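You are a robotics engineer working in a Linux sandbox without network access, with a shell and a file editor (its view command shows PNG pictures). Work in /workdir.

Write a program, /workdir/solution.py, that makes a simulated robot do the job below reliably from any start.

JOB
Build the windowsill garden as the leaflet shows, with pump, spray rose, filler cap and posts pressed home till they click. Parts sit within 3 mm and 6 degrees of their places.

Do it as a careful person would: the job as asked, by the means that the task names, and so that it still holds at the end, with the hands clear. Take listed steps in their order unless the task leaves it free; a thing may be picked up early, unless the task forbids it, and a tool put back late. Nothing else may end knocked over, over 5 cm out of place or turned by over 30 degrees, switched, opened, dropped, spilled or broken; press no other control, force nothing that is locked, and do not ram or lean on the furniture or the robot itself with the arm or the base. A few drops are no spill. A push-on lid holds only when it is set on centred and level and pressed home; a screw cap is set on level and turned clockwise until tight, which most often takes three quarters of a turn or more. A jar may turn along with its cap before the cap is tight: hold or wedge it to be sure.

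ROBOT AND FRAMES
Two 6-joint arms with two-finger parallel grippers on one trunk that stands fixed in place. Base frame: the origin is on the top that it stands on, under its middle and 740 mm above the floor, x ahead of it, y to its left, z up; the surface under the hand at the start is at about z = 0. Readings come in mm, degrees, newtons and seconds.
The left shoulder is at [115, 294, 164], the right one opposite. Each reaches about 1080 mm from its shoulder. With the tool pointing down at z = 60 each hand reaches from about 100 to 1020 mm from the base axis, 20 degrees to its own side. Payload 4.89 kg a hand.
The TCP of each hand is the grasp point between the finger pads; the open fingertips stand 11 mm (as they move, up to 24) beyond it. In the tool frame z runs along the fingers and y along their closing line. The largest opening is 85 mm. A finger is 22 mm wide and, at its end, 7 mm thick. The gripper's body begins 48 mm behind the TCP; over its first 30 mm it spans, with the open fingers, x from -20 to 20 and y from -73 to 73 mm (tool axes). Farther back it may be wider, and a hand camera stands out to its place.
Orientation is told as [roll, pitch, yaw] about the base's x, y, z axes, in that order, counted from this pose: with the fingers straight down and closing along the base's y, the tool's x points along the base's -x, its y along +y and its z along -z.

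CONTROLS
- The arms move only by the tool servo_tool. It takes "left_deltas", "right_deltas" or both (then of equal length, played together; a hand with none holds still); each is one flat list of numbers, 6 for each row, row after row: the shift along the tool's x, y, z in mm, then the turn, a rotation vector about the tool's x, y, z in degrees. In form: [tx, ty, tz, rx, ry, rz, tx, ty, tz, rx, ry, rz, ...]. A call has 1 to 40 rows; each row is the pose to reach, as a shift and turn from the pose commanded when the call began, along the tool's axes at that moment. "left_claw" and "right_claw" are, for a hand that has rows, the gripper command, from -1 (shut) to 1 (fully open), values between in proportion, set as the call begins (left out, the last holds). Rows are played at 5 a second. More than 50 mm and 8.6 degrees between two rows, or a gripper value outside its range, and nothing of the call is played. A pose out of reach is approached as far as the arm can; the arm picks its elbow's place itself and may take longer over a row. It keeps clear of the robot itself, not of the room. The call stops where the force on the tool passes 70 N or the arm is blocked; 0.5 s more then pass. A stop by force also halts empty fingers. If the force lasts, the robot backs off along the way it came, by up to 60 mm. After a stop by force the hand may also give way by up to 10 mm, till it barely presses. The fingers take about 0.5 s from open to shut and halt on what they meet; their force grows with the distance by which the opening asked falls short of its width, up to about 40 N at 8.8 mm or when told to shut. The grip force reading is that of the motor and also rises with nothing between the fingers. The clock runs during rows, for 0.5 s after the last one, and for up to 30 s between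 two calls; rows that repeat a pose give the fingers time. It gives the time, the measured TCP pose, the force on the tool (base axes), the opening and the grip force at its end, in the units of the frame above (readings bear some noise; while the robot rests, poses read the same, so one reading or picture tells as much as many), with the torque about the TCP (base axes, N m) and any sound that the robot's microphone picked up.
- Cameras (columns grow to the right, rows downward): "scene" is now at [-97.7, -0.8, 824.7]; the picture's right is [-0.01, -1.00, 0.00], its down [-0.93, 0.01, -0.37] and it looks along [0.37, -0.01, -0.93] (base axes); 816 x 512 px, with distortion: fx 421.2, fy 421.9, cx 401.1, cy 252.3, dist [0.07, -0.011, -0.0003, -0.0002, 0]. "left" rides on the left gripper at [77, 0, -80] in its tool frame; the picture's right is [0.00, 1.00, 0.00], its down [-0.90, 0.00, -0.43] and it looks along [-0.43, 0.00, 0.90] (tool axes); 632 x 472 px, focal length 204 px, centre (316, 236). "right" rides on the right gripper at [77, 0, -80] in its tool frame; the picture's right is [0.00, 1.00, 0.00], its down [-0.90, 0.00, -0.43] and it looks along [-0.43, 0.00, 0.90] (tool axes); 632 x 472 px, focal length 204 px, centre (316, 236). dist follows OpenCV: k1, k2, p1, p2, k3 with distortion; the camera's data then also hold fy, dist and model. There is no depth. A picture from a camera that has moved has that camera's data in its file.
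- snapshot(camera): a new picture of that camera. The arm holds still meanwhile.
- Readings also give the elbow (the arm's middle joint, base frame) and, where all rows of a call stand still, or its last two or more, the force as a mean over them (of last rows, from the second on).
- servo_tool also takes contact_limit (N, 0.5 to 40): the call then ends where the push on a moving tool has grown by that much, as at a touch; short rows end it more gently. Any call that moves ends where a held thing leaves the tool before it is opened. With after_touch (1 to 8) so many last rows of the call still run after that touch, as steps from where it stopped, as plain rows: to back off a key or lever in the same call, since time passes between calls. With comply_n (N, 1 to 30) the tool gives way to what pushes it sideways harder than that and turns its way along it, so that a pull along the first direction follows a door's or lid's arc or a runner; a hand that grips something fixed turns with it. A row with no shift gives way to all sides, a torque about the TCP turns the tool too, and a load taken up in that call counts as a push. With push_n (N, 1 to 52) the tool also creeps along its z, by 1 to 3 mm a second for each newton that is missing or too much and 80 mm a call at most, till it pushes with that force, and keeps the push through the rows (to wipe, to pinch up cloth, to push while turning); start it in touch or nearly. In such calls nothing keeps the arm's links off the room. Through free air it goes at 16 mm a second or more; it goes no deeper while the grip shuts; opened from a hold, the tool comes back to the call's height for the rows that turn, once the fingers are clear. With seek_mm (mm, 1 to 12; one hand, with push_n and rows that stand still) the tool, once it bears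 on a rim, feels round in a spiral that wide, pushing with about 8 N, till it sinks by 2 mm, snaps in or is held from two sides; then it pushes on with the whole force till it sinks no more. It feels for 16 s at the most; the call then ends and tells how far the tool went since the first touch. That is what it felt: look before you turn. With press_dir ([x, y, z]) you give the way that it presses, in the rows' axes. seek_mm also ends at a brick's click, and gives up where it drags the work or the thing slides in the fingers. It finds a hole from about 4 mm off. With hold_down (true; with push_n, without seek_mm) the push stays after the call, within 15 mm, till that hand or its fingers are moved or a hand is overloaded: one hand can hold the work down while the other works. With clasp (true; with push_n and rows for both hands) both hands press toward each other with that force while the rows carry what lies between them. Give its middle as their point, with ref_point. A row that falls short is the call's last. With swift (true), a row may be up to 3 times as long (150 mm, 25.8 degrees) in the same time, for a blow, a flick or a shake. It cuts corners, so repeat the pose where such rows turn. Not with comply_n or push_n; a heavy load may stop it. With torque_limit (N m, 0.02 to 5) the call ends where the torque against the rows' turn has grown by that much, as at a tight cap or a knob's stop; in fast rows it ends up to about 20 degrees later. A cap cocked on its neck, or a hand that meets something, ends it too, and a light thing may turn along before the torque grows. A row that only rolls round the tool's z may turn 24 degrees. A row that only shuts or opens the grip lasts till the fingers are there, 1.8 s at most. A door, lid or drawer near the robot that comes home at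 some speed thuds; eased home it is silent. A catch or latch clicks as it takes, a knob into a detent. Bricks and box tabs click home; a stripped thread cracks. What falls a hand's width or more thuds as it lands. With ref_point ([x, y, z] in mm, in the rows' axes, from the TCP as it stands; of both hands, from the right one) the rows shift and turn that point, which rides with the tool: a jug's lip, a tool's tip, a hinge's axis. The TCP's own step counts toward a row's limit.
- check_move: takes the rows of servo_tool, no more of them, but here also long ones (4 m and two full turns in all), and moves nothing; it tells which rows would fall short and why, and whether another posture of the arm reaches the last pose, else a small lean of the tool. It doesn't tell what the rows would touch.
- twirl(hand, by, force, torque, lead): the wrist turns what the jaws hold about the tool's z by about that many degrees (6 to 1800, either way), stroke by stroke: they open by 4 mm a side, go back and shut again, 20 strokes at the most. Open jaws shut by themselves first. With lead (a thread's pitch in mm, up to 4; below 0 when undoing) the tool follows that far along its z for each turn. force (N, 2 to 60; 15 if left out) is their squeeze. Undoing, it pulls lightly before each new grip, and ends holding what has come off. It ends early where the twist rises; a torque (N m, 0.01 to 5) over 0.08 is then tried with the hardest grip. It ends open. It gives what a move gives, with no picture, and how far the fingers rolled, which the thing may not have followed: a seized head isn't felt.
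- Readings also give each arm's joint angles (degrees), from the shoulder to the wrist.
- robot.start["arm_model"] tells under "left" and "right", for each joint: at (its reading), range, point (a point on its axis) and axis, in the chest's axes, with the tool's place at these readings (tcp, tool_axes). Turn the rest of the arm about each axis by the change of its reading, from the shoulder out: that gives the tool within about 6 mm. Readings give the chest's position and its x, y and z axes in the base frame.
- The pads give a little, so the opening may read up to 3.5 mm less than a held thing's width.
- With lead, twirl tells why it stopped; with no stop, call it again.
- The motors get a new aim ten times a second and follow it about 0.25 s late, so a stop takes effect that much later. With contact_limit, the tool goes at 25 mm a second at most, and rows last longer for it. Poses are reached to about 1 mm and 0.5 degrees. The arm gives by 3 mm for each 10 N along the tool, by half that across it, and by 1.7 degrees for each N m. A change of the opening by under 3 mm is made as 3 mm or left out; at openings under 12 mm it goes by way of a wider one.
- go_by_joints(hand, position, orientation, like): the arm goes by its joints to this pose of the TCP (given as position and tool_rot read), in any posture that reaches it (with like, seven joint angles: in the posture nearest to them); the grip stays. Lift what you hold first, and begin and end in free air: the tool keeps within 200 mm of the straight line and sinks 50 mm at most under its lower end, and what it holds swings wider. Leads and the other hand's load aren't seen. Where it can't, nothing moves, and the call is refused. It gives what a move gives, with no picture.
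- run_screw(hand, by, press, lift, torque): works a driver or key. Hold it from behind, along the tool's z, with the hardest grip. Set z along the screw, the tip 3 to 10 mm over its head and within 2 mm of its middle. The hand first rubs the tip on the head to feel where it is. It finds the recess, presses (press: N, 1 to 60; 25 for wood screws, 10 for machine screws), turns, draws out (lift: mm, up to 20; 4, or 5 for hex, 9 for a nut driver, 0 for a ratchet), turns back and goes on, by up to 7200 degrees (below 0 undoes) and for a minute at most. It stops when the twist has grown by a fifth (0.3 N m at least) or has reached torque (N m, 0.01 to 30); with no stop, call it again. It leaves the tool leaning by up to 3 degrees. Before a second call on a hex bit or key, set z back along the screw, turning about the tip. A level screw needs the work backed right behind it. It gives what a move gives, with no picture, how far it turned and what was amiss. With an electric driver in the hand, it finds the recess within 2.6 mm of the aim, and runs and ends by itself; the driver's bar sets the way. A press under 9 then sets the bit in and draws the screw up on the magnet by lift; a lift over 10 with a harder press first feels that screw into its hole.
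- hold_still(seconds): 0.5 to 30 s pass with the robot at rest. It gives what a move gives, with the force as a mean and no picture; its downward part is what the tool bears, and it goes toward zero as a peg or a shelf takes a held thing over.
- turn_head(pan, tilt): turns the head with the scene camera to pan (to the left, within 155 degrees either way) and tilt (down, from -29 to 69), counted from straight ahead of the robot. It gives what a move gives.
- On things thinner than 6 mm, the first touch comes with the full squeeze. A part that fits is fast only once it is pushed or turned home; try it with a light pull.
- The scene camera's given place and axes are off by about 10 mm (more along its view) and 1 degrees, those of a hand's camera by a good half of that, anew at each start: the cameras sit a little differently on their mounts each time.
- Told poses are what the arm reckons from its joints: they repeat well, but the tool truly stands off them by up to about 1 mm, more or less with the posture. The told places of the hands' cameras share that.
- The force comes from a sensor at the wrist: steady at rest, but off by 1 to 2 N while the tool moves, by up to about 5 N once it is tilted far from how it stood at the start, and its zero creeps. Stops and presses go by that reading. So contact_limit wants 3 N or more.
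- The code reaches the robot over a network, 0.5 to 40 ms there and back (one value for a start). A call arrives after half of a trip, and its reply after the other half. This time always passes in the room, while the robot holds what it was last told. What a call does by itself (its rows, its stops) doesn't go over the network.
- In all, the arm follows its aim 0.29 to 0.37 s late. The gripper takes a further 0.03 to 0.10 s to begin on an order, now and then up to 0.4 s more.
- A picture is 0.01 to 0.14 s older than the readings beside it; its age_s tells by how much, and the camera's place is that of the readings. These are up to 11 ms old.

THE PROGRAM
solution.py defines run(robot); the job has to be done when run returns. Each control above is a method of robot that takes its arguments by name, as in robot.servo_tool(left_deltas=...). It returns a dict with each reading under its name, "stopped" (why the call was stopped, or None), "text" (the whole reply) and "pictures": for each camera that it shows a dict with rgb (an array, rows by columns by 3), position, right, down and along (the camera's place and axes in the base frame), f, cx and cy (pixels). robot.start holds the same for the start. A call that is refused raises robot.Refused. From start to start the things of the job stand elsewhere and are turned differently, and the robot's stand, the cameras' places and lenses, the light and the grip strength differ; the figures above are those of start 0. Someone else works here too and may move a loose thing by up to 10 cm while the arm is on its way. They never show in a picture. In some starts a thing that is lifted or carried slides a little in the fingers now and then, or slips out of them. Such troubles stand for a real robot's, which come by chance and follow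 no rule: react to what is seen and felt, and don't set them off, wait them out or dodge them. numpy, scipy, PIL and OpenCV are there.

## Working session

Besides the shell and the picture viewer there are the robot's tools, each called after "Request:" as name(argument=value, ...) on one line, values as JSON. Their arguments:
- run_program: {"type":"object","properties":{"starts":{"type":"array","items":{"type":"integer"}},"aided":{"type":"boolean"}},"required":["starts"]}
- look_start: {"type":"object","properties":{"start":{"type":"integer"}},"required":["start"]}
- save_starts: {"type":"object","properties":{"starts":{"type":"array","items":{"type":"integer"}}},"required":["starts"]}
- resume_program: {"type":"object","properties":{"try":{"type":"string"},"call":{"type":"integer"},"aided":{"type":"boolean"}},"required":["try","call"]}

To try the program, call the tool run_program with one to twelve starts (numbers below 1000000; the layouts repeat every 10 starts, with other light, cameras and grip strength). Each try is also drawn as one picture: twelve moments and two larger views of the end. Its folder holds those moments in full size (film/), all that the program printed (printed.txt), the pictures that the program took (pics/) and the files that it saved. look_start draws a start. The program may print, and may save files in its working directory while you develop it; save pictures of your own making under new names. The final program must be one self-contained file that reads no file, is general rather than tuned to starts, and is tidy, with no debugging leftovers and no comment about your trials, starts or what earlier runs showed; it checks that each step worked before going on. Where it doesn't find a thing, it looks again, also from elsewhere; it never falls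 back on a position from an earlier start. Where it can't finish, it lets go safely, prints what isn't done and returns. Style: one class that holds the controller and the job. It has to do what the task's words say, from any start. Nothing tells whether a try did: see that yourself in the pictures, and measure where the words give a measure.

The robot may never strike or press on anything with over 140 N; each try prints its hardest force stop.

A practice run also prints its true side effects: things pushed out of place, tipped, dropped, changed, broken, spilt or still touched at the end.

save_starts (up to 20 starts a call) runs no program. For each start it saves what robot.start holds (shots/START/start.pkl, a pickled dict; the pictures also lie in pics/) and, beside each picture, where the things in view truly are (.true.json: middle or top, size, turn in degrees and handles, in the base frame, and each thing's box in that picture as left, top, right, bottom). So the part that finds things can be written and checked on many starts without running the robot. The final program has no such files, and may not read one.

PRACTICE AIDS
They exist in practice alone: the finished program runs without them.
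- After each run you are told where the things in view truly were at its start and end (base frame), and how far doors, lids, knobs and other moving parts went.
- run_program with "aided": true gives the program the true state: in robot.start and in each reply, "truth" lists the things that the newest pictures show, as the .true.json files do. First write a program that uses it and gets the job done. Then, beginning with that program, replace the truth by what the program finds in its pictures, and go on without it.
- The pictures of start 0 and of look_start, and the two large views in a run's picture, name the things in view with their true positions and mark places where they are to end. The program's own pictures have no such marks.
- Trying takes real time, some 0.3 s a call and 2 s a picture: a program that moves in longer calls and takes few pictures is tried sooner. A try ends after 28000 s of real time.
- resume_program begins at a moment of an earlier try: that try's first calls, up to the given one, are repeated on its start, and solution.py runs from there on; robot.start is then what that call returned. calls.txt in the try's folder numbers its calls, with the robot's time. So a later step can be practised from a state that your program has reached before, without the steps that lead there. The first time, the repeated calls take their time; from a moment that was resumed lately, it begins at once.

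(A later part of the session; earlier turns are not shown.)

```bash
cd /workdir && cat src/55_survey.py src/60_grasp.py
```

```text
    # ------------------------------------------------------------------ looking around

    def look_at(self, point, distance, hands=HANDS, ignored=()):
        """Takes a picture of a point from a side that it has not been seen from; None if there is no way to."""
        earlier = np.array([self.camera(view)[:3, 3] - point for view in self.views] + [1e4 * UP])
        earlier = earlier[norm(earlier) < 1.6 * distance]
        choices = []
        for hand in hands:
            yaw, pitch, stretch = (axis.ravel() for axis in np.meshgrid(np.arange(0, 360, 20), [-45, -20, 0, 20],
                                                                        [1.0, 1.3, 1.7]))
            poses = turn('z', yaw) @ turn('y', pitch) @ DOWNWARD
            sights = poses[:, :3, :3] @ SIGHT
            eyes = point - sights * (distance * stretch)[:, None]
            poses[:, :3, 3] = eyes - poses[:, :3, :3] @ CAMERA
            joints = self.postures(hand, poses)
            for k in np.flatnonzero(np.isfinite(joints).all(1)):
                sameness = (-earlier @ sights[k] / norm(earlier)).max(initial=0.6)
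                choices.append((np.abs((joints[k] - self.joints(hand)) * JOINT_WEIGHT).max() / 80 + 4 * stretch[k]
                                + abs(pitch[k] + 15) / 40 + 8 * sameness + (not self.parked(self.other(hand)))
                                + self.random.uniform(0, 0.3), hand, poses[k], joints[k], eyes[k]))
        blocks, solids, tries = self.obstacles(), self.solids(*ignored), 6
        for _, hand, pose, joints, eye in sorted(choices, key=lambda choice: choice[0])[:200]:
            if (distance_to_blocks(np.linspace(point, eye, 40)[3:], solids).min() > 3
                    and self.clearance(hand, joints, blocks, floor=PART_HEIGHT)[0] > TRAVEL_MARGIN + 5):
                if self.make_way(hand) and self.travel(hand, pose):
                    return self.snap(hand)
                tries -= 1
                if not tries:
                    break
        return None

    def overview(self, turned):
        """Pictures all round from high up, with each hand in turn."""
        for hand in HANDS:
            self.park(self.other(hand))
            side = self.mirror(hand)
            for x, yaw, pitch in ((480, -75, 0), (480, 0, -22), (480, 80, 0), (400, 140, 8)):
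                pose = shift(x, -150 - 2 * turned, 470) @ turn('z', yaw + turned) @ turn('y', pitch) @ DOWNWARD
                self.travel(hand, side @ pose @ side)
                self.snap(hand)

    def find_workplace(self):
        """Finds tank, deck, table and leaflet in the pictures so far, and sets the cameras right by them."""
        views, self.things, self.table = self.views, [], None
        self.mount = {hand: np.eye(4) for hand in HANDS}
        for kind in ('tank', 'deck'):
            self.add(kind, self.search(views, SHAPES[kind], shift(450, -50), (350, 560, 90), 16, 6, 4)[0])
        if min(self.calibrate(views, self.things, (8, 6, 4, 3, 2, 1.5)).values()) < 0.55:
            return False
        self.tank = self.things[0]
        # The tank stands toward the back of the table.
        poses = np.array([self.search(views, SHAPES['table'], self.tank.pose @ turn('z', flip) @ shift(y=-130),
                                      (120, 100, 10), 15, 2, 4)[0] for flip in (0, 180)])
        self.table = self.add('table', poses[self.rate(views, poses, SHAPES['table'].marks, 2).argmax()])
        self.add('leaflet', self.search(views, SHAPES['leaflet'], self.table.pose @ shift(0, 200), (520, 200, 24),
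                                        16, 6, 4)[0])
        self.calibrate(views, self.things, (4, 3, 2, 1.5))
        self.balance(views, self.table)
        return True

    def find_large(self, kind):
        """Finds a long thing that lies on the table, looking from elsewhere as long as the pictures leave a doubt."""
        form, self.sought = SHAPES[kind], []
        for looks in range(8):
            poses = self.search(self.views, form, self.table.pose, (620, 470, 90), 14, 6 if form.colour else 10, 4,
                                form.colour is not None)
            seen = [(self.witnesses(self.views, pose, form), pose) for pose in poses]
            fits = [self.settle(views, pose, form, reaches=(6, 4, 3, 2, 1.5)) for views, pose in seen if views]
            if len(form.rolls) and self.lost([kind]) and self.views:
                fits += [(pose, score) for score, _, pose in self.askew(self.views[-4:], kind)]
            pose, score = max(fits + [(None, 0)], key=lambda one: one[1])
            if score > SURE + 0.1 - 0.015 * looks:
                return self.add(kind, pose)
            middle = carry(pose, [form.middle])[0] if score > 0.45 else None
            if middle is None or any(norm(middle - other) < 100 for other in self.sought):
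                middle = self.least_seen([kind])
            self.sought.append(middle)
            self.look_at(middle, 350)
        return None

    def least_seen(self, kinds):
        """The free part of the table that the pictures so far show worst; near where a thing was lost, if one was."""
        places = self.free_places(30, 15) + 20 * UP
        seen = sum(self.in_sight(view, places, self.screens(view)) * (300 / norm(places - self.camera(view)[:3, 3])) ** 3
                   for view in self.views) + sum(norm(places - point) < 110 for point in self.sought)
        want = np.exp(-2.5 * seen - self.stray(kinds, places) / 120) * np.ones(len(places))
        return places[(np.clip(1 - norm(places[:, None] - places) / 200, 0, 1) @ want * want ** 0.3).argmax()]

    def find_small(self, places, kinds, fallen, least=0.0):
        """Adds the missing parts that close pictures surely show, and gives the places of doubtful sightings.

        How a fallen part lies is believed only once it has been seen from three sides.
        """
        found, doubts = [], []
        for kind in filter(self.missing, kinds):
            stances = SHAPES[kind].stances[:2 if kind == 'dome' else None]
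            stances = stances if fallen else stances[kind == 'pump':][:1]
            found += self.sightings(self.views, kind, places, stances) + (self.in_seats(self.views, kind) if fallen else [])
            points = self.last_places([kind])[:1] if fallen else []
            for point in points + [place for place in self.sought[-1:] if points and norm(place - points[0]) > 40]:
                if (sum(self.shows(view, point) for view in self.views) > 1 + (kind != 'post')
                        and all(score < SURE + 0.15 or name != kind for score, name, _ in found)):
                    found += [one for one in self.leaning(self.views, kind, point) if one[0] > 0.35]
        found = [(score - np.clip(self.stray([kind], middle) - 100, 0, 300) / 3000, kind, pose, middle,
                  sum(self.shows(view, self.on_top(middle)) for view in self.views))
                 for score, kind, pose in found for middle in carry(pose, [SHAPES[kind].middle])]
        for score, kind, pose, middle, sides in sorted(found, key=lambda one: -one[0] - 0.06 * fallen * min(one[4], 2)):
            others = doubts + [carry(thing.pose, [thing.form.middle])[0] for thing in self.all_of(kind)]
            if self.missing(kind) and all(norm(middle - other) > 25 for other in others):
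                if sides > 2 * fallen and score > SURE - 0.03 * fallen * min(sides - 1, 4):
                    thing = self.add(kind, pose, fallen)
                    if fallen and kind in TELLING:
                        self.orient(thing)
                elif score > least and len(doubts) < sum(SHAPES[kind].count - len(self.all_of(kind)) for kind in kinds):
                    doubts.append(middle)
        return doubts

    def hunt(self, kinds, fallen=False):
        """Looks at doubtful sightings and badly seen places until no part of these kinds is missing."""
        self.sought = []
        for looks in range(16):
            # Weak sightings get only every other look, so that they can't keep the search from going on.
            least = (SURE - 0.05) * (fallen and looks % 2)
            doubts = self.find_small(self.landing_places() if fallen else self.free_places(5, 6), kinds, fallen, least)
            if not any(map(self.missing, kinds)):
                break
            doubts = [point for point in [*map(self.on_top, doubts), *self.last_places(kinds)]
                      if sum(norm(point - other) < 30 for other in self.sought) < 2 + fallen]
            known, doubts = len(self.views), doubts[:1] if fallen else doubts
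            for point in sorted(doubts, key=lambda place: place[1]):
                if not any(self.shows(view, point, CLOSE - 30) for view in self.views[known:]):
                    self.look_at(point, 150 + np.ptp(SHAPES[kinds[0]].skin, axis=0).max() if fallen else 230)
            self.sought += doubts or [self.least_seen(kinds)]
            if not doubts:
                self.look_at(self.sought[-1], 330)

    def orient(self, thing, least=-np.inf):
        """Turns a thing over or round if the pictures show its telling marks that way, with at least that evidence."""
        flip, marks = TELLING[thing.kind]
        views = self.witnesses(self.views, thing.pose, thing.form, thing)

        def evidence(pose):
            matches = [self.match_edges(view, pose, marks, 1.5, self.screens(view, thing)) for view in views]
            if marks.colour:
                return sum(self.sample(self.tint(match.view, marks.colour), match.pixels).sum() for match in matches)
            return (self.support(matches) - PRESENT) * sum(len(match.edges) for match in matches)

        if views and (abs(thing.pose[2, 2]) < 0.5 or thing.kind in ('deck', 'cap')):
            turned = self.settle(views, thing.pose @ flip, thing.form, thing)[0]
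            if evidence(turned) > max(evidence(thing.pose), least):
                thing.pose = turned

    def find_posts(self, holder, least=0.0):
        """Adds the missing posts that stand in the holder."""
        form = SHAPES['post']
        poses = [holder.pose @ shift(x, 0, 32 - POST_FOOT) for x in (-50, 0, 50)]
        fits = [self.settle(views, pose, form, reaches=(2, 1.5)) for pose in poses
                for views in [self.witnesses(self.views, pose, form)] if views]
        for pose, score in sorted(fits, key=lambda one: -one[1]):
            if self.missing('post') and score > least and all(norm(pose - post.pose).max() > 20 for post in self.all_of('post')):
                self.add('post', pose)

    def seek(self, kind):
        """Looks for what is missing of a kind, first where it last was."""
        self.views = []
        if kind not in SMALL_PARTS:
            for point in 2 * self.last_places([kind])[:1]:
                self.look_at(point, 300)
        if kind == 'post':
            self.seek_holder()
        if kind not in LONG_PARTS:
            self.hunt([kind], True)
        elif self.find_large(kind) and kind == 'deck':
            self.look_at(self.things[-1].pose[:3, 3] + 15 * UP, 220, ignored=self.things[-1:])
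            self.orient(self.things[-1])

    def seek_holder(self):
        """Looks for missing posts in their holder, which may have been moved."""
        for holder in self.all_of('holder'):
            views = self.witnesses(self.views, holder.pose, holder.form, holder)
            if views and not self.confirm(holder, views[:1], SURE):
                for post in self.all_of('post'):
                    if post.seat is None and tilt_of(post.pose) < 8:
                        self.lose(post)
        holder = self.find_large('holder') if self.missing('holder') else self.all_of('holder')[0]
        if holder:
            self.find_posts(holder, SURE - 0.08)

    def seek_garden(self):
        """Finds the garden again, should it have been moved."""
        base, self.views = self.base(), []
        seated = [thing for thing in self.things if thing.seat is not None]
        for _ in range(3):
            self.look_at(base.pose[:3, 3] + 50 * UP, 380, ignored=seated)
        poses = self.search(self.views, base.form, base.pose, (130, 130, 48), 12, 6, 4)
        fits = [(base.pose, 0.5)]
        for pose in poses:
            self.move_garden(pose)
            fits.append(self.fit(self.views, pose, base.form, (6, 6, 0, 0, 0, 4), (6, 4, 3, 2, 1.5), [base]))
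        self.move_garden(max(fits, key=lambda one: one[1])[0])

    def survey(self):
        """Finds everything on the table and calibrates the hand cameras on tank and deck."""
        for hand in HANDS:
            self.rise(hand)
        for turned in (0, 30, -30):
            self.overview(turned)
            if self.find_workplace():
                break
        else:
            return False
        deck, holder = self.all_of('deck')[0], self.find_large('holder')
        if holder is None:
            return False
        self.find_posts(holder)
        for hand in HANDS[::-1]:
            for thing, height, count in ((self.tank, 50, 4), (deck, 15, 1)):
                for _ in range(count):
                    self.look_at(thing.pose[:3, 3] + height * UP, 220, [hand], [thing])
        self.tank.pose = max(self.tank.pose @ turn('z', [0, 180]), key=lambda pose: sum(
            self.fill(view, pose, self.tank.form)[0] for view in self.views if (inverse(pose) @ self.camera(view))[1, 3] < -120))
        self.orient(deck)
        self.calibrate(self.views, [self.tank, deck, holder], (3, 2, 1.5, 1.5))
        self.tank.seat = np.eye(4)
        self.find_large('bar')
        self.hunt(SMALL_PARTS)
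        return True

    # ------------------------------------------------------------------ choosing grasps

    @staticmethod
    def grasps(thing):
        """The ways to take a thing as it rests: its pose in the hand, the width, and the tool poses that give both."""
        pose, found = thing.pose, []
        ground = carry(pose, thing.form.skin)[:, 2].min()
        for rank, (width, x, z, depth, axis) in enumerate(GRIPS[thing.kind]):
            if axis is not None and abs(pose[2, axis]) > 0.5:
                continue
            middle = carry(pose, [[x, 0, z]])[0]
            standing = axis is None and abs(pose[2, 2]) > 0.999
            closing = pose[:3, axis] if axis is not None else pose[:3, 1] if standing else np.cross(UP, pose[:3, 2])
            spins = np.arange(0, 360, 15) if standing else np.arange(-30, 31, 15) if axis is None else np.zeros(1)
            for turned in range(0, 360, 360 if standing else 30 if axis is None and abs(pose[2, 2]) > 0.97 else 180):
                level = (turn('z', np.degrees(np.arctan2(closing[1], closing[0])) - 90)
                         @ turn('x', np.degrees(np.arcsin(closing[2]))) @ turn('z', turned))
                for pitch in (0, 15, -15, 30, -30, 42, -42, 52, -52, 62, -62):
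                    sunk = depth * np.cos(np.radians(pitch)) + 11 * abs(np.sin(np.radians(pitch))) + 2.5 + ground - middle[2]
                    tool = (shift(*middle + max(sunk, 0) * UP) @ level @ turn('y', pitch) @ DOWNWARD
                            @ shift(z=depth - fingertip(width)))
                    held = inverse(tool) @ pose
                    across, along, deep = carry(held, thing.form.paint).T
                    if (sunk > depth + 3 or distance_to_blocks(carry(inverse(held), [PALM]), thing.form.blocks).min() < 25
                            or ((abs(across) < 12) & (abs(along) > width / 2 + 1) & (deep < fingertip(width))).any()):
                        continue
                    seats = x == 0 and abs(held[1, 2]) < 0.03 and -held[2, 2] > np.cos(np.radians(SEAT_TILT.get(thing.kind, 2)))
                    found.append(SimpleNamespace(held=held, width=width, seats=seats, cost=1.2 * rank + max(sunk, 0) / 4,
                                                 tools=pose @ turn('z', spins) @ inverse(held)))
        return found

    def effort(self, hand, tools, opening, blocks, beside):
        """How awkward each tool pose is to come down to; infinite where that can't be done."""
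        costs = np.full(len(tools), np.inf)
        tilts = np.degrees(np.arccos(np.clip(-tools[:, 2, 2], -1, 1)))
        joints = [self.postures(hand, shift(z=height) @ tools) for height in (0, 30, 60, HOVER)]
        kept = np.flatnonzero(np.isfinite(joints).all((0, 2)) & (tilts < 66))
        gaps = np.full(len(tools), np.inf)
        for level, margin in zip(joints, (1.0, 2.0, 3.0, 5.0)):
            if len(kept):
                gap = self.clearance(hand, level[kept], blocks, opening, floor=-20.0, beside=beside)
                gaps[kept] = np.minimum(gaps[kept], gap)
                kept = kept[gap > margin]
        if len(kept):
            room = np.minimum(joints[0] - JOINT_LOW, JOINT_HIGH - joints[0])[kept].min(1)
            low = self.clearance(hand, joints[0][kept], MAST, opening, beside=beside) < 1.0
            body = self.clearance(hand, joints[0][kept], MAST, opening, floor=-np.inf, beside=beside)
            sight = carry(tools[kept], np.linspace(CAMERA, (fingertip(opening) - 8) * UP, 16)[:-2])
            blind = distance_to_blocks(sight, blocks).min(axis=(1, 2)) < 4
            costs[kept] = np.where(low, np.inf, tilts[kept] / 12 + 16 / (gaps[kept] + 1) + 10 / (room + 4) + 5 * blind
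                                   + 30 / (body + 4) + np.abs(joints[0][kept, 5]) / 300
                                   + np.maximum(joints[0][kept, 0] - 70, 0) / 8)
        return costs

    def spots(self, thing, stance):
        """Poses at free places near the tank in which a thing can be set down for a new grip, with their costs."""
        stance = shift(*-carry(stance, [thing.form.middle])[0, :2], -carry(stance, thing.form.skin)[:, 2].min()) @ stance
        size = norm(carry(stance, thing.form.skin)[:, :2]).max()
        places, blocks = self.free_places(40, 20, thing), self.obstacles(thing)
        room = distance_to_blocks(places + 20 * UP, blocks).min(1) - size
        headroom = distance_to_blocks(places + 130 * UP, blocks).min(1)
        rim = (TABLE - np.abs(carry(inverse(self.table.pose), places)[:, :2])).min(1) - size
        cost = (norm(places - self.tank.pose[:3, 3]) / 300 + 3 * (norm(places - thing.pose[:3, 3]) < 60)
                + ([80, 100, 250] / np.maximum(np.c_[room - 15, headroom, rim], 1)).sum(1))
        chosen = []
        for index in cost.argsort():
            if len(chosen) < 14 and (norm(places[chosen] - places[index]) > 100).all():
                chosen.append(index)
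        chosen, yaws = (axis.ravel() for axis in np.meshgrid(chosen, np.arange(SPOT_TURNS) * 360 / SPOT_TURNS))
        ends = flat_poses(*places[chosen, :2].T, yaws) @ stance
        blocked = distance_to_blocks(carry(ends, thing.form.skin), blocks).min(axis=(1, 2)) < 25
        return SimpleNamespace(seated=False, ends=ends, costs=np.where(blocked, np.inf, RELAY + cost[chosen] - cost.min()))

    def destinations(self, thing, seat):
        """Sets of poses that a thing may be put in, with their costs: its seat, then the steps that lead there."""
        goal = None
        if seat is not None:
            ends = seat @ turn('z', np.arange(0, 360, SYMMETRY.get(thing.kind, 15)))
            goal = SimpleNamespace(seated=True, ends=ends, costs=np.zeros(len(ends)))
            yield goal
        stances = [stance for stance, least in ((np.eye(4), 0), (turn('y', 100), 143), (thing.pose, 37))
                   if tilt_of(thing.pose) >= least]
        for stance in thing.form.rests if thing.kind == 'post' else stances:
            step = self.spots(thing, stance)
            onward = self.onward(thing, step.ends, goal) if goal else np.zeros(len(step.ends))
            if thing.form.round and stance[2, 2] == 1:
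                onward = np.tile(onward.reshape(SPOT_TURNS, -1).min(0), SPOT_TURNS)
            goal, step.costs = step, step.costs + onward
            yield goal

    def putting(self, grasp, hand, goal, blocks, beside):
        """What it costs to put a thing that is held in this way into each pose of a set."""
        if goal.seated and not grasp.seats:
            return np.full(len(goal.ends), np.inf)
        return goal.costs + self.effort(hand, goal.ends @ inverse(grasp.held), grasp.width + RELEASE, blocks, beside)

    def onward(self, thing, starts, goal):
        """For each of some resting poses, what it costs to take a thing from there to a set of poses."""
        costs, blocks = np.full(len(starts), goal.costs.min() + 40), self.obstacles(thing)
        for grasp, hand in product(self.grasps(SimpleNamespace(kind=thing.kind, form=thing.form, pose=starts[0])), HANDS):
            put = self.putting(grasp, hand, goal, blocks, PARKED).min()
            if np.isfinite(put):
                picks = self.effort(hand, starts @ inverse(grasp.held), grasp.width + PLAY, blocks, PARKED)
                costs = np.minimum(costs, grasp.cost + picks + put)
        return costs

    def choose(self, thing, seat, setbacks):
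        """The best way to bring a thing to its seat or a step nearer to that; None if there is none.

        Setbacks blur the costs, so that a way that has failed is not chosen again and again.
        """
        blocks, best = self.obstacles(thing), SimpleNamespace(cost=np.inf)
        for goal in self.destinations(thing, seat):
            for beside, grasp, hand in product(PARKINGS, self.grasps(thing), HANDS):
                start = grasp.cost + 3 * (beside is not PARKINGS[0]) + 0.5 * (not self.parked(self.other(hand)))
                start += self.random.uniform(0, setbacks)
                if start + goal.costs.min() + np.degrees(np.arccos(-grasp.tools[0, 2, 2])) / 12 + 1 > best.cost:
                    continue
                picks = start + self.effort(hand, grasp.tools, grasp.width + PLAY, blocks, beside)
                picks += self.random.uniform(0, setbacks, len(picks))
                if thing.kind in LONG_PARTS and np.isfinite(picks).all():
                    lifted = self.postures(hand, shift(z=HOVER) @ grasp.tools)
                    picks -= self.load_gaps(hand, lifted, blocks, carry(grasp.held, thing.form.skin), beside)[0].clip(max=0) / 3
                if picks.min() + goal.costs.min() + 1 < best.cost:
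                    puts = self.putting(grasp, hand, goal, blocks, beside)
                    puts += self.random.uniform(0, setbacks, len(puts))
                    if picks.min() + puts.min() < best.cost:
                        best = SimpleNamespace(cost=picks.min() + puts.min(), hand=hand, beside=beside,
                                               seated=goal.seated, tool=grasp.tools[picks.argmin()], held=grasp.held,
                                               width=grasp.width, end=goal.ends[puts.argmin()], setbacks=setbacks)
            if best.cost < 2 * RELAY + 4:
                break
        return best if np.isfinite(best.cost) else None
```

```bash
cd /workdir && cat src/20_arm.py src/30_motion.py
```

```text
    # ------------------------------------------------------------------ arm model

    @staticmethod
    def mirror(hand):
        return np.diag([1.0, 1.0 if hand == 'right' else -1.0, 1.0, 1.0])

    def links(self, hand, joints):
        """The poses of shoulder, upper arm, forearm, wrist and tool for a stack of joint angles."""
        q = np.atleast_2d(joints).T
        shoulder = shift(*SHOULDER) @ turn('z', q[0])
        upper = shoulder @ turn('y', q[1])
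        fore = upper @ shift(z=UPPER_ARM) @ turn('y', q[2])
        wrist = fore @ shift(0, WRIST_SIDE, FOREARM) @ turn('y', -q[3])
        tool = wrist @ shift(WRIST_LINK) @ turn('x', 90 - q[4]) @ turn('z', -q[5]) @ DOWNWARD @ shift(z=HAND_LENGTH)
        side = self.mirror(hand)
        return [side @ shoulder, side @ upper, side @ fore, side @ wrist, side @ tool @ side]

    def postures(self, hand, poses):
        """The joint angles that put the tool at each pose; NaN where it is out of reach."""
        side = self.mirror(hand)
        poses = side @ np.reshape(poses, (-1, 4, 4)) @ side
        centre = poses[:, :3, 3] - HAND_LENGTH * poses[:, :3, 2] - SHOULDER
        with np.errstate(invalid='ignore'):
            radial = np.sqrt(centre[:, 0] ** 2 + centre[:, 1] ** 2 - WRIST_SIDE ** 2)
            pan = np.degrees(np.arctan2(centre[:, 1], centre[:, 0]) - np.arctan2(WRIST_SIDE, radial))
            rest = turn('z', -pan) @ poses @ DOWNWARD
            pitch = np.arctan2(rest[:, 0, 2], rest[:, 2, 2])
            out, up = radial - WRIST_LINK * np.cos(pitch), centre[:, 2] + WRIST_LINK * np.sin(pitch)
            elbow = np.arccos((out ** 2 + up ** 2 - UPPER_ARM ** 2 - FOREARM ** 2) / (2 * UPPER_ARM * FOREARM))
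            lift = np.arctan2(out, up) - np.arctan2(FOREARM * np.sin(elbow), UPPER_ARM + FOREARM * np.cos(elbow))
            joints = np.degrees(np.stack([np.radians(wrap(pan)), lift, elbow, lift + elbow - pitch,
                                          np.arccos(np.clip(-rest[:, 1, 2], -1, 1)),
                                          -np.arctan2(rest[:, 1, 0], rest[:, 1, 1])], 1))
            joints[~((joints >= JOINT_LOW) & (joints <= JOINT_HIGH)).all(1) | (radial < 40)] = np.nan
        return joints

    @staticmethod
    def hand_balls(opening):
        """Balls that cover the fingers, the gripper's body and the camera, in the tool frame."""
        tip, inner = fingertip(opening), opening / 2
        finger = np.r_[balls([-7.5, inner + 3.5, tip - 3.5], [7.5, inner + 3.5, tip - 3.5], 3.8, 3),
                       balls([-4.5, inner + 6.5, tip - 13], [-4.5, inner + 6.5, tip - 35], 7, 3),
                       balls([4.5, inner + 6.5, tip - 13], [4.5, inner + 6.5, tip - 35], 7, 3),
                       [[0, inner + 16, tip - 54, 16], [0, 52, -72, 21], [0, 18, -72, 24]]]
        body = np.r_[balls([0, 0, -115], [0, 0, -185], 42, 3), [[-42, 0, -105, 28], [81, 0, -100, 22], [52, 0, -114, 14]]]
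        return np.r_[finger, finger * [1, -1, 1, 1], body]

    def arm_balls(self, hand, joints, opening=FULL_OPENING):
        """Centres and radii of the balls that cover shoulder, upper arm, forearm, wrist and hand."""
        covers = [np.r_[balls([0, 0, -90], [0, 0, 0], 66, 3), balls([0, 50, 0], [0, 160, 0], 62, 3)],
                  np.r_[balls([0, 138, 60], [0, 138, 365], 52, 7), balls([0, 25, 425], [0, 165, 425], 60, 3)],
                  np.r_[[[0, 7, 55, 54]], balls([0, 7, 105], [0, 7, 345], 43, 6)],
                  np.r_[balls([0, -140, 0], [0, -45, 0], 43, 3), balls([-20, 0, 0], [105, 0, 0], 44, 4)],
                  np.r_[self.hand_balls(opening), balls([0, 0, -220], [0, 0, -260], 43, 2)]]
        return [(carry(link, cover[:, :3]), cover[:, 3]) for link, cover in zip(self.links(hand, joints), covers)]

    def arm_gaps(self, hand, joints, blocks, opening=FULL_OPENING, floor=0.0, beside=PARKED):
        """For each set of joint angles, the gaps to the robot itself, from links and fingers to the blocks, and to the floor.

        beside is the posture of the other arm.
        """
        shoulder, upper, fore, wrist, tool = self.arm_balls(hand, joints, opening)
        centres, radii = joined([upper, fore, wrist, tool])
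        # The links get more room than the fingers.
        radii = radii + np.where(radii > 30, 10.0, 0.0)
        own = [gap_between(*outer, *inner) - (18 if outer is tool else 6) for outer, inner in
               ((tool, fore), (tool, upper), (tool, shoulder), (wrist, upper), (wrist, shoulder), (fore, shoulder))]
        own += [gap_between(centres, radii, *joined(self.arm_balls(self.other(hand), beside))) - 25,
                (distance_to_blocks(shoulder[0][:, -1], blocks) - shoulder[1][-1]).min(-1)]
        around = distance_to_blocks(centres, blocks).min(-1) - radii
        return np.array([np.min(own, 0), around[:, radii > 30].min(1), around[:, radii <= 30].min(1),
                         (centres[..., 2] - radii).min(-1) - floor])

    def clearance(self, *arguments, **options):
        return self.arm_gaps(*arguments, **options).min(0)

    def load_gaps(self, hand, joints, blocks, load, beside):
        """The gaps from the points of a held thing to the arms, to the blocks, and to the height of the loose parts.

        The gap to the blocks is also given for the case that the thing sinks and swings in the fingers.
        """
        tools = self.links(hand, joints)[-1]
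        points = carry(tools, load)
        sunk = points - (8 + 0.15 * norm(points[..., :2] - tools[:, None, :2, 3]))[..., None] * UP
        arms = [gap_between(points, np.zeros(len(load)), *joined(parts))
                for parts in (self.arm_balls(hand, joints)[:3], self.arm_balls(self.other(hand), beside))]
        around = [distance_to_blocks(some, blocks).min(axis=(1, 2)) - 4 for some in (points, sunk)]
        return np.array([np.min(arms, 0) - 15, *around, points[..., 2].min(1) - PART_HEIGHT])

    # ------------------------------------------------------------------ planning

    @staticmethod
    def between(start, end, step=2.0):
        count = int(np.abs((end - start) * JOINT_WEIGHT).max() / step) + 2
        return np.linspace(start, end, count)

    def at_height(self, hand, joints, low, high=np.inf):
        """The posture with the tool brought between two heights, drawn in toward the shoulder if need be."""
        pose = self.links(hand, joints)[-1][0]
        inward = carry(self.mirror(hand), [SHOULDER])[0, :2] - pose[:2, 3]
        rise = np.clip(pose[2, 3], low, high) - pose[2, 3]
        found = self.postures(hand, [shift(*inward * drawn / norm(inward), rise) @ pose for drawn in (0, 40, 90, 160)])
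        return np.r_[found[np.isfinite(found).all(1)], [joints]][0]

    def plan(self, hand, goal, load):
        """Corner points of a clear way through joint space, or None. A load stays low and over the table if it can."""
        start, beside, blocks = self.joints(hand), self.joints(self.other(hand)), self.obstacles()

        def gaps(joints):
            found = self.arm_gaps(hand, joints, blocks, self.opening(hand), PART_HEIGHT, beside)
            return found if load is None else np.r_[found, self.load_gaps(hand, joints, blocks, load, beside)]

        def free(a, b):
            way = self.between(a, b, 1.0)
            # A gap that is narrow at an end has to widen from there on; one to the robot itself may do so slowly.
            needed, widening = TRAVEL_MARGIN, np.resize([0.2, 1, 1, 1], ends.shape[1])
            for end, gap in zip((start, goal), ends):
                needed = np.minimum(needed, gap - 0.5 + np.outer(np.abs((way - end) * JOINT_WEIGHT).max(1), widening))
            slopes = np.radians(np.cumsum(way[:, 1:4] * [1, 1, -1], 1))
            if (np.sin(slopes) @ [UPPER_ARM, FOREARM, WRIST_LINK]).min() < 35:
                return False
            if np.isfinite(ceiling):
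                track = carry(inverse(self.table.pose), self.links(hand, way)[-1][:, :3, 3])
                if (np.abs(track) > [*TABLE + 10, ceiling]).any():
                    return False
            return all((gaps(way[k::4]).T >= needed[k::4]).all() for k in range(min(4, len(way))))

        if self.clearance(hand, goal, blocks, self.opening(hand), beside=beside)[0] < 0:
            return None
        ends, level = gaps([start, goal]).T, self.links(hand, [start, goal])[-1][:, 2, 3].max(initial=170)
        for ceiling in [level + 70] * (load is not None) + [np.inf]:
            for height in (-np.inf, 130, 170, 220, 280, 350, 430, 520):
                way = [start, self.at_height(hand, start, height), self.at_height(hand, goal, height), goal]
                if all(free(a, b) for a, b in zip(way, way[1:])):
                    return self.straighten(way, free)
            way = self.explore(hand, start, goal, free, ceiling)
            if way:
                return self.straighten(way, free)
        return None

    def explore(self, hand, start, goal, free, ceiling):
        """Grows a tree of free moves from each end until the two meet; the way the arm came is tried first."""
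        trees = [[[start]], [[goal]]]
        for tree, root in zip(trees, (start, goal)):
            # Folded up, the arm can swing past the mast.
            folded = [np.r_[root[0], -33, elbow, elbow - 33, 90, root[5]] for elbow in (135, 110, 85)]
            for aim in [self.at_height(hand, root, height) for height in (130, 220, 350)] + folded + self.trail[hand]:
                tree += [way + [aim] for way in tree if free(way[-1], aim)][:1]
        for attempt in range(1500):
            growing, meeting = trees[::1 - 2 * (attempt % 2)]
            aim = self.random.uniform(JOINT_LOW, JOINT_HIGH)
            if attempt % 4 < 2:
                aim = self.random.normal(growing[self.random.integers(len(growing))][-1], 10 / JOINT_WEIGHT)
            aim[3:5] = self.random.normal([aim[1] + aim[2], 90], 15)
            aim = self.at_height(hand, np.clip(aim, JOINT_LOW, JOINT_HIGH), 120, ceiling - 30)
            for tree in (growing, meeting):
                spans = norm((np.array([way[-1] for way in tree]) - aim) * JOINT_WEIGHT)
                near = tree[spans.argmin()]
                if tree is growing:
                    aim = near[-1] + (aim - near[-1]) * min(1.0, self.random.uniform(5, 35) / spans.min())
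                if not free(near[-1], aim):
                    break
                tree.append(near + [aim])
            else:
                return trees[0][-1] + trees[1][-1][-2::-1]
        return None

    @staticmethod
    def straighten(way, free):
        kept, index = [way[0]], 0
        while index < len(way) - 1:
            index = next(k for k in range(len(way) - 1, index, -1) if k == index + 1 or free(way[index], way[k]))
            kept.append(way[index])
        return kept

    # ------------------------------------------------------------------ readings and motion

    @staticmethod
    def other(hand):
        return 'left' if hand == 'right' else 'right'

    def tool(self, hand):
        pose = shift(*self.state[hand + '_position'])
        pose[:3, :3] = Rotation.from_euler('xyz', self.state[hand + '_tool_rot'], degrees=True).as_matrix()
        return pose @ DOWNWARD

    def joints(self, hand):
        return np.delete(np.array(self.state[hand + '_joint angles'], float), 2)

    def opening(self, hand):
        return float(self.state[hand + '_finger_gap'])

    def force(self, hand):
        return np.array(self.state.get(hand + '_mean force', self.state[hand + '_ft_force']), float)

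    def load(self, hand):
        """The force on a hand beyond what it read when it last rested in free air."""
        return self.force(hand) - self.unloaded[hand]

    def call(self, control, **arguments):
        self.state = getattr(self.robot, control)(**arguments)
        self.heard += self.state.get('heard') or ''

    def rest(self, hand):
        """Lets a hand come to rest in free air."""
        self.call('hold_still', seconds=0.5)
        self.aim[hand], self.unloaded[hand] = self.tool(hand), self.force(hand)

    def play(self, hand, poses, opening=None, **options):
        """Plays tool poses as the rows of servo_tool; tells why it was stopped, or None."""
        if opening is not None:
            options[hand + '_claw'] = float(np.clip(2 * opening / FULL_OPENING - 1, -1, 1))
        while len(poses):
            rows = np.array([untwist(inverse(self.aim[hand]) @ pose) for pose in poses[:40]])
            # Near half a turn the rotation vectors of the rows jump apart, so a new call begins there.
            count = 1 + np.append(norm(np.diff(rows[:, 3:], axis=0)) > 8.3, True).argmax()
            options[hand + '_deltas'] = [round(float(value), 4) for value in rows[:count].ravel()]
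            try:
                self.call('servo_tool', **options)
            except self.robot.Refused as refusal:
                return f'refused: {refusal}'
            self.aim[hand], poses, stopped = poses[count - 1], poses[count:], self.state['stopped']
            if stopped:
                self.aim[hand] = self.tool(hand) @ shift(*-GIVE * (self.load(hand) @ self.tool(hand)[:3, :3]))
                if self.carried and 'left the tool' in stopped:
                    raise InterruptedError(stopped)
                return stopped
            if OUT_OF_REACH in self.state['text']:
                self.rest(hand)
                return OUT_OF_REACH
        return None

    def glide(self, hand, goal, step=20.0, **options):
        """Moves the tool along a straight line."""
        start = self.aim[hand]
        move = untwist(inverse(start) @ goal)
        count = int(max(norm(move[:3]) / step, norm(move[3:]) / 5.0)) + 1
        return self.play(hand, [start @ twist(move * k / count) for k in range(1, count + 1)] + [goal], **options)

    def set_opening(self, hand, opening):
        return self.play(hand, [self.aim[hand]] * 3, opening)

    def follow(self, hand, way, pace):
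        """Moves along corner points in joint space, easing into each; pace is the longest row in mm."""
        rows, self.trail[hand] = [], way[-2::-1]
        for start, end in zip(way, way[1:]):
            joints = self.between(start, end, 0.5)
            poses = self.links(hand, joints)[-1]
            steps = np.array([untwist(inverse(a) @ b) for a, b in zip(poses, poses[1:])])
            effort = np.max([norm(steps[:, :3]) / pace, norm(steps[:, 3:]) / 7.0,
                             np.abs(np.diff(joints, axis=0)).max(1) / 9.0], 0)
            done = np.r_[0, np.cumsum(effort)]
            speeds = np.r_[0.35, 0.7, np.ones(max(int(done[-1]) - 1, 0)), 0.7, 0.35]
            shares = np.interp(np.cumsum(speeds) / speeds.sum() * done[-1], done, np.linspace(0, 1, len(done)))
            rows += list(self.links(hand, start + shares[:, None] * (end - start))[-1])
        return self.play(hand, rows + rows[-1:])

    def travel(self, hand, goal, load=None):
        """Takes the tool to a pose on a way that is clear of all that is known."""
        target = self.postures(hand, goal)[0]
        for _ in range(2 if np.isfinite(target).all() else 0):
            way = self.plan(hand, target, load)
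            stopped = self.follow(hand, way, 45.0 if load is None else 35.0) if way else OUT_OF_REACH
            if stopped != OUT_OF_REACH:
                return stopped is None
        return False

    def parked(self, hand, posture=PARKED):
        return np.abs(self.joints(hand) - posture).max() < 3

    def park(self, hand, posture=PARKED):
        return self.parked(hand, posture) or self.travel(hand, self.links(hand, posture)[-1][0])

    def make_way(self, hand, beside=PARKED):
        """Parks the other arm, if need be after this one."""
        return self.park(self.other(hand), beside) or self.park(hand) and self.park(self.other(hand), beside)

    def rise(self, hand):
        """Lifts a hand straight out of surroundings that are not known yet."""
        pose = self.tool(hand)
        inward = carry(self.mirror(hand), [SHOULDER])[0, :2] - pose[:2, 3]
        drawn = inward * max(1 - 560 / norm(inward), 0)
        self.glide(hand, shift(z=max(340 - pose[2, 3], 0)) @ pose, 40)
        self.glide(hand, shift(*drawn, 470 - pose[2, 3]) @ pose, 40)
```

```bash
cd /workdir && cat src/40_vision.py; cat /tmp/solution_stub.py; cat dev/ed.py
```

```text
    # ------------------------------------------------------------------ pictures and model fitting

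    def make_view(self, hand, picture):
        axes = np.stack([picture[name] for name in ('right', 'down', 'along')], 1)
        told = shift(*picture['position'])
        told[:3, :3] = Rotation.from_matrix(axes).as_matrix()
        return SimpleNamespace(hand=hand, told=told, tool=self.tool(hand), opening=self.opening(hand),
                               joints={name: self.joints(name) for name in HANDS},
                               focal=np.array([picture['f'], picture.get('fy', picture['f'])]),
                               centre=np.array([picture['cx'], picture['cy']]) - 0.5,
                               lens=np.array(picture.get('dist', np.zeros(5)), float),
                               rgb=np.array(picture['rgb']), maps={})

    def snap(self, hand):
        self.rest(hand)
        self.views.append(self.make_view(hand, self.robot.snapshot(camera=hand)['pictures'][hand]))
        return self.views[-1]

    def camera(self, view):
        return view.told @ self.mount[view.hand]

    def project(self, view, points, camera=None):
        """Pixel places of points; far outside the picture for those behind the camera."""
        camera = self.camera(view) if camera is None else camera
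        local = (points - camera[:3, 3]) @ camera[:3, :3]
        flat = np.where(local[..., 2:] > 5, local[..., :2] / np.maximum(local[..., 2:], 5), 9.0)
        if view.lens.any():
            squared = np.minimum((flat ** 2).sum(-1, keepdims=True), 4.0)
            flat = flat * (1 + view.lens[0] * squared + view.lens[1] * squared ** 2)
        return flat * view.focal + view.centre

    @staticmethod
    def sample(image, pixels):
        """An image's values at pixel places of any array shape."""
        flat = np.reshape(pixels, (-1, 2)).astype(np.float32)
        padded = np.resize(flat, (len(flat) // 1024 + 1, 1024, 2))
        values = cv2.remap(image, padded, None, cv2.INTER_LINEAR, borderMode=cv2.BORDER_REPLICATE)
        return values.reshape((-1,) + image.shape[2:])[:len(flat)].reshape(pixels.shape[:-1] + image.shape[2:])

    @staticmethod
    def contrast(view):
        """The picture as brightness and two stressed colour differences, smoothed, in hundredths of a level."""
        if 'contrast' not in view.maps:
            mix = np.array([[33, 34, 33], [70, -70, 0], [30, 30, -60]], np.float32)
            view.maps['contrast'] = np.int16(cv2.GaussianBlur(view.rgb.astype(np.float32) @ mix.T, (0, 0), 0.6))
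        return view.maps['contrast']

    def unhidden(self, view):
        """The mask of the pixels that are clear of the hand's own fingers."""
        height, width = view.rgb.shape[:2]
        if 'fingers' not in view.maps:
            mask = np.zeros((height, width), np.uint8)
            mask[3:-3, 3:-3] = 1
            tip, inner = fingertip(view.opening), view.opening / 2
            pieces = [[(x, y, z) for x in (-12.5, 12.5) for y in (inner - 1.5, inner + 14) for z in (tip + 1.5, tip - 40)],
                      [(x, y, z) for x in (-20, 20) for y, z in ((inner - 2, tip - 38), (inner + 32, tip - 42),
                                                                 (75, -75), (10, -70))],
                      [(x, y, z) for x in (-38, 38) for y in (0, 40) for z in (-72, -90)] + [(0, 0, -46), (0, 30, -46)]]
            for piece in pieces:
                for side in (-1, 1):
                    corners = self.project(view, carry(view.tool, np.multiply(piece, [1, side, 1])))
                    cv2.fillConvexPoly(mask, cv2.convexHull(corners.round().astype(np.int32)), 0)
            view.maps['fingers'] = mask
        return view.maps['fingers']

    def uncovered(self, view, pixels):
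        return self.sample(self.unhidden(view), pixels) > 0

    @staticmethod
    def outline(form, eye):
        """The edges of a shape that can be seen from a point, both in the shape's own frame."""
        edges = [form.edges]
        for low_radius, bottom, high_radius, top in form.cones:
            slope = (high_radius - low_radius) / (top - bottom)
            cosine = (low_radius + slope * (eye[2] - bottom)) / max(norm(eye[:2]), 1e-6)
            if abs(cosine) < 0.9:
                for angle in np.arctan2(eye[1], eye[0]) + np.arccos(cosine) * np.array([-1, 1]):
                    out = np.array([np.cos(angle), np.sin(angle), 0])
                    edges.append(line(low_radius * out + bottom * UP, high_radius * out + top * UP))
        edges = np.concatenate(edges)
        if form.hollow:
            return edges
        rays = eye - edges[:, :3]
        steps = np.r_[np.arange(2.0, 30, 2.0), np.arange(30.0, 150, 3.0)][:, None]
        depth = distance_to_blocks(edges[:, None, :3] + steps * (rays / norm(rays)[:, None])[:, None], form.blocks)
        return edges[depth.min(axis=(1, 2)) > -0.4]

    def in_sight(self, view, points, blocks):
        """Whether points lie in the picture with none of the blocks before them."""
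        seen = self.uncovered(view, self.project(view, points))
        if len(blocks) and seen.any():
            eye = self.camera(view)[:3, 3]
            rays = points[seen][:, None] + np.linspace(0.02, 0.9, 28)[:, None] * (eye - points[seen])[:, None]
            near = distance_to_blocks(rays[::6], blocks).min(axis=(0, 1)) < 40
            if near.any():
                seen[seen] = distance_to_blocks(rays, blocks[near]).min(axis=(1, 2)) > 0.0
        return seen

    def cross_edges(self, view, pose, form, offsets, blocks):
        """The visible edges of a shape, their pixel places and normals, and the picture's slopes across them."""
        edges = self.outline(form, carry(inverse(pose), [self.camera(view)[:3, 3]])[0])
        edges = edges[self.in_sight(view, carry(pose, edges[:, :3]), blocks)]
        pixels = self.project(view, carry(pose, edges[:, :3]))
        along = self.project(view, carry(pose, edges[:, :3] + edges[:, 3:])) - pixels
        along /= np.maximum(norm(along), 1e-6)[:, None]
        across = along[:, ::-1] * [-1, 1]
        places = (pixels[:, None, None] + across[:, None, None] * offsets[:, None, None]
                  + along[:, None, None] * np.array([-1.2, 0, 1.2])[:, None])
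        profile = self.sample(self.contrast(view), places).mean(2) / 100
        level = profile[..., 0].mean(1, keepdims=True) + 40
        return edges, pixels, across, norm(profile[:, 2:] - profile[:, :-2]) / level

    def clarity(self, views, pose, form, *ignored):
        """The share of a shape's edges that stand out from their surroundings, however faint they are."""
        offsets = np.arange(-7, 7.1, 0.5)
        slopes = np.concatenate([self.cross_edges(view, pose, form, offsets, self.screens(view, *ignored))[-1]
                                 for view in views])
        if not len(slopes):
            return 0.0
        near = slopes[:, np.abs(offsets[1:-1]) <= 1].max(1)
        around = np.percentile(slopes[:, np.abs(offsets[1:-1]) >= 2], 60, axis=1)
        return np.clip((near - 1.3 * around) / (0.6 * near + 0.004), 0, 1).sum() / (len(slopes) + 3)

    def match_edges(self, view, pose, form, reach, blocks=()):
        """Looks across each visible edge of a shape for the nearest strong edge in the picture."""
        offsets = np.arange(-reach - 1.5, reach + 1.6, 0.5)
        edges, pixels, across, strength = self.cross_edges(view, pose, form, offsets, blocks)
        before, here, after = strength[:, :-2], strength[:, 1:-1], strength[:, 2:]
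        merit = np.where((here >= before) & (here > after), here / (here + 0.08), 0)
        merit = merit * np.exp(-0.5 * (offsets[2:-2] / (0.6 * reach + 0.3)) ** 2)
        rows, best = np.arange(len(edges)), merit.argmax(1)
        before, here, after = before[rows, best], here[rows, best], after[rows, best]
        found = offsets[2:-2][best] + 0.25 * (after - before) / np.maximum(2 * here - before - after, 1e-6)
        weight = np.where(merit[rows, best] > 0, here ** 2 / (here ** 2 + 0.025 ** 2), 0)
        found = np.where(weight > 0, found, 0)
        return SimpleNamespace(view=view, edges=edges, pixels=pixels + across * found[:, None], across=across,
                               weight=weight, offset=found)

    def trace(self, view, thing):
        """A shape made of those edges of a thing that a picture shows, each set just where it is seen."""
        match = self.match_edges(view, thing.pose, thing.form, 2, self.screens(view, thing))
        camera = inverse(thing.pose) @ self.camera(view)
        depth = (match.edges[:, :3] - camera[:3, 3]) @ camera[:3, 2]
        match.edges[:, :3] += (match.across * (match.offset * depth)[:, None] / view.focal) @ camera[:3, :2].T
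        return SimpleNamespace(edges=match.edges[match.weight > 0.4], cones=(), hollow=True)

    def misfit(self, match, pose, camera=None, softness=0.6):
        """Weighted pixel distances to the matched edges, with large ones softened."""
        away = ((self.project(match.view, carry(pose, match.edges[:, :3]), camera) - match.pixels) * match.across).sum(1)
        return np.sign(away) * np.sqrt(match.weight * np.log1p((away / softness) ** 2))

    def fit(self, views, pose, form, spread, reaches=(5, 3, 1.5), ignored=(), frame=None):
        """Fits a shape's pose to the pictures; also tells the share of its edges that the pictures bear out.

        spread is the doubt about each of the three shifts and turns, in the given frame or at the shape's origin.
        """
        frame = shift(*pose[:3, 3]) if frame is None else frame
        spread, local = np.array(spread, float), inverse(frame) @ pose
        free = np.eye(6)[spread > 0] * spread

        def posed(values):
            return frame @ twist(values @ free) @ local

        def matched(values, reach):
            return [self.match_edges(view, posed(values), form, reach, blocks) for view, blocks in zip(views, screens)]

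        values, screens = np.zeros(len(free)), [self.screens(view, *ignored) for view in views]
        for reach in reaches:
            matches = matched(values, reach)
            values = least_squares(lambda trial: np.concatenate(
                [trial] + [self.misfit(match, posed(trial), None, 0.3 * reach) for match in matches]),
                values, max_nfev=12).x
        return posed(values), self.support(matched(values, 1.5))

    def edge_map(self, view, slack):
        """For eight directions, how much more of an edge lies within slack pixels than is usual nearby."""
        if ('edges', slack) not in view.maps:
            image = cv2.GaussianBlur(self.contrast(view) / np.float32(100), (0, 0), 0.55)
            level = cv2.blur(image[..., 0], (9, 9)) + 40
            dx, dy = (cv2.Sobel(image, cv2.CV_32F, a, 1 - a, scale=1 / 8) for a in (1, 0))
            xx, xy, yy = (cv2.GaussianBlur((a * b).sum(-1), (0, 0), 0.7) for a, b in ((dx, dx), (dx, dy), (dy, dy)))
            disc = cv2.getStructuringElement(cv2.MORPH_ELLIPSE, (2 * slack + 1,) * 2)
            layers = []
            for angle in np.arange(8) * np.pi / 8:
                cos, sin = float(np.cos(angle)), float(np.sin(angle))
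                along = np.sqrt(np.maximum(cos * cos * xx + 2 * cos * sin * xy + sin * sin * yy, 0))
                across = np.sqrt(np.maximum(xx + yy - along ** 2, 0))
                strength = np.maximum(across - 1.5 * along, 0) / level
                layer = cv2.dilate(strength / (strength + 0.015), disc)
                layers.append(layer - 0.7 * cv2.GaussianBlur(layer, (0, 0), 5 + slack))
            view.maps['edges', slack] = (np.array(layers) * 125).astype(np.int8)
        return view.maps['edges', slack]

    def edge_evidence(self, view, poses, edges, slack):
        """For each pose, the summed edge strength along the given edges and the number of them in the picture."""
        total, count = [], []
        layers = self.edge_map(view, slack)
        for some in np.array_split(poses, len(poses) // 500 + 1):
            pixels = self.project(view, carry(some, edges[:, :3]))
            along = self.project(view, carry(some, edges[:, :3] + edges[:, 3:])) - pixels
            layer = np.rint(np.arctan2(along[..., 1], along[..., 0]) * 8 / np.pi).astype(int) % 8
            seen = self.uncovered(view, pixels)
            column, row = np.moveaxis(np.rint(pixels * seen[..., None]).astype(int), -1, 0)
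            total.append((layers[layer, row, column] * seen).sum(1, dtype=float) / 125)
            count.append(seen.sum(1))
        return np.concatenate(total), np.concatenate(count)

    def rate(self, views, poses, edges, slack):
        total, count = sum((self.edge_evidence(view, poses, edges, slack) for view in views), np.zeros((2, len(poses))))
        return total / (count + 0.7 * len(edges))

    def search(self, views, form, centre, reach, step, yaw_step, slack, by_colour=False):
        """The likeliest upright poses of a shape within reach (x, y, yaw) of a pose, best first."""
        def around(pose, halves, steps):
            axes = [np.arange(-int(half / by), int(half / by) + 1) * by for half, by in zip(halves, steps)]
            return pose @ flat_poses(*[axis.ravel() for axis in np.meshgrid(*axes)])

        steps = np.array([step, step, yaw_step])
        poses = around(centre, reach, steps)
        if by_colour and views:
            spots = carry(poses, np.linspace(form.paint.min(0), form.paint.max(0), 7))
            colour = sum(self.sample(self.tint(view, form.colour), self.project(view, spots))
                         * self.uncovered(view, self.project(view, spots)).astype(np.float32) for view in views)
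            poses = poses[np.argsort(-np.sqrt(colour).sum(1))[:8000]]
        rating, found = self.rate(views, poses, form.marks, slack), []
        for _ in range(6):
            best = poses[rating.argmax()]
            rating[(norm(poses[:, :2, 3] - best[:2, 3]) < 2.5 * step)
                   & (poses[:, :2, 0] @ best[:2, 0] > np.cos(np.radians(2.5 * yaw_step)))] = -1
            fine = around(best, steps, steps / 3)
            fine_rating = self.rate(views, fine, form.marks, slack - 2)
            found.append((fine_rating.max(), fine[fine_rating.argmax()]))
        for view, used in product(views, (slack, slack - 2)):
            del view.maps['edges', used]
        return [pose for _, pose in sorted(found, key=lambda one: -one[0])]

    def calibrate(self, views, things, reaches):
        """Fits both cameras' mounts and the places of upright things to the same pictures."""
        scale = np.array([6.0, 6.0, 10.0, 0.8, 0.8, 0.8])
        for reach in reaches:
            matches = [(index, self.match_edges(view, thing.pose, SHAPES[thing.kind], reach, self.screens(view, thing)))
                       for index, thing in enumerate(things) for view in views]

            def unpack(values):
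                return ({hand: twist(part * scale) for hand, part in zip(HANDS, values[:12].reshape(2, 6))},
                        [thing.pose @ flat_poses(*part) for thing, part in zip(things, values[12:].reshape(-1, 3))])

            def misfits(values):
                mounts, poses = unpack(values)
                return np.concatenate([values[:12], values[12:] / 20] + [
                    self.misfit(match, poses[index], match.view.told @ mounts[match.view.hand], 0.3 * reach)
                    for index, match in matches if len(match.edges)])

            start = np.concatenate([untwist(self.mount[hand]) / scale for hand in HANDS] + [np.zeros(3 * len(things))])
            self.mount, poses = unpack(least_squares(misfits, start, max_nfev=8).x)
            for thing, pose in zip(things, poses):
                thing.pose = pose
        for view in views:
            view.maps.pop('fingers', None)
        return {hand: self.support([match for _, match in matches if match.view.hand == hand]) for hand in HANDS}

    @staticmethod
    def support(matches):
        """The share of the matched edges that lie where they were looked for."""
        shares = np.concatenate([[]] + [match.weight * np.exp(-0.5 * match.offset ** 2) for match in matches])
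        return shares.sum() / (len(shares) + 3)

import sys; sys.path.insert(0,'/workdir/dev')
from harness import *
def run(robot): job(robot)
def sub(path,old,new):
    path='/workdir/src/'+path; s=open(path).read(); assert s.count(old)==1,(path,old,s.count(old)); open(path,'w').write(s.replace(old,new))
def method(path,name,new):
    """replace a whole method (with its decorator) by new text"""
    import re
    path='/workdir/src/'+path; s=open(path).read()
    m=re.search(r'(    @staticmethod\n)?    def '+name+r'\(.*?(?=\n\n    (def |@|# ---)|\n*\Z)',s,re.S); assert m,(path,name)
    open(path,'w').write(s[:m.start()]+new.strip('\n')+s[m.end():])
```

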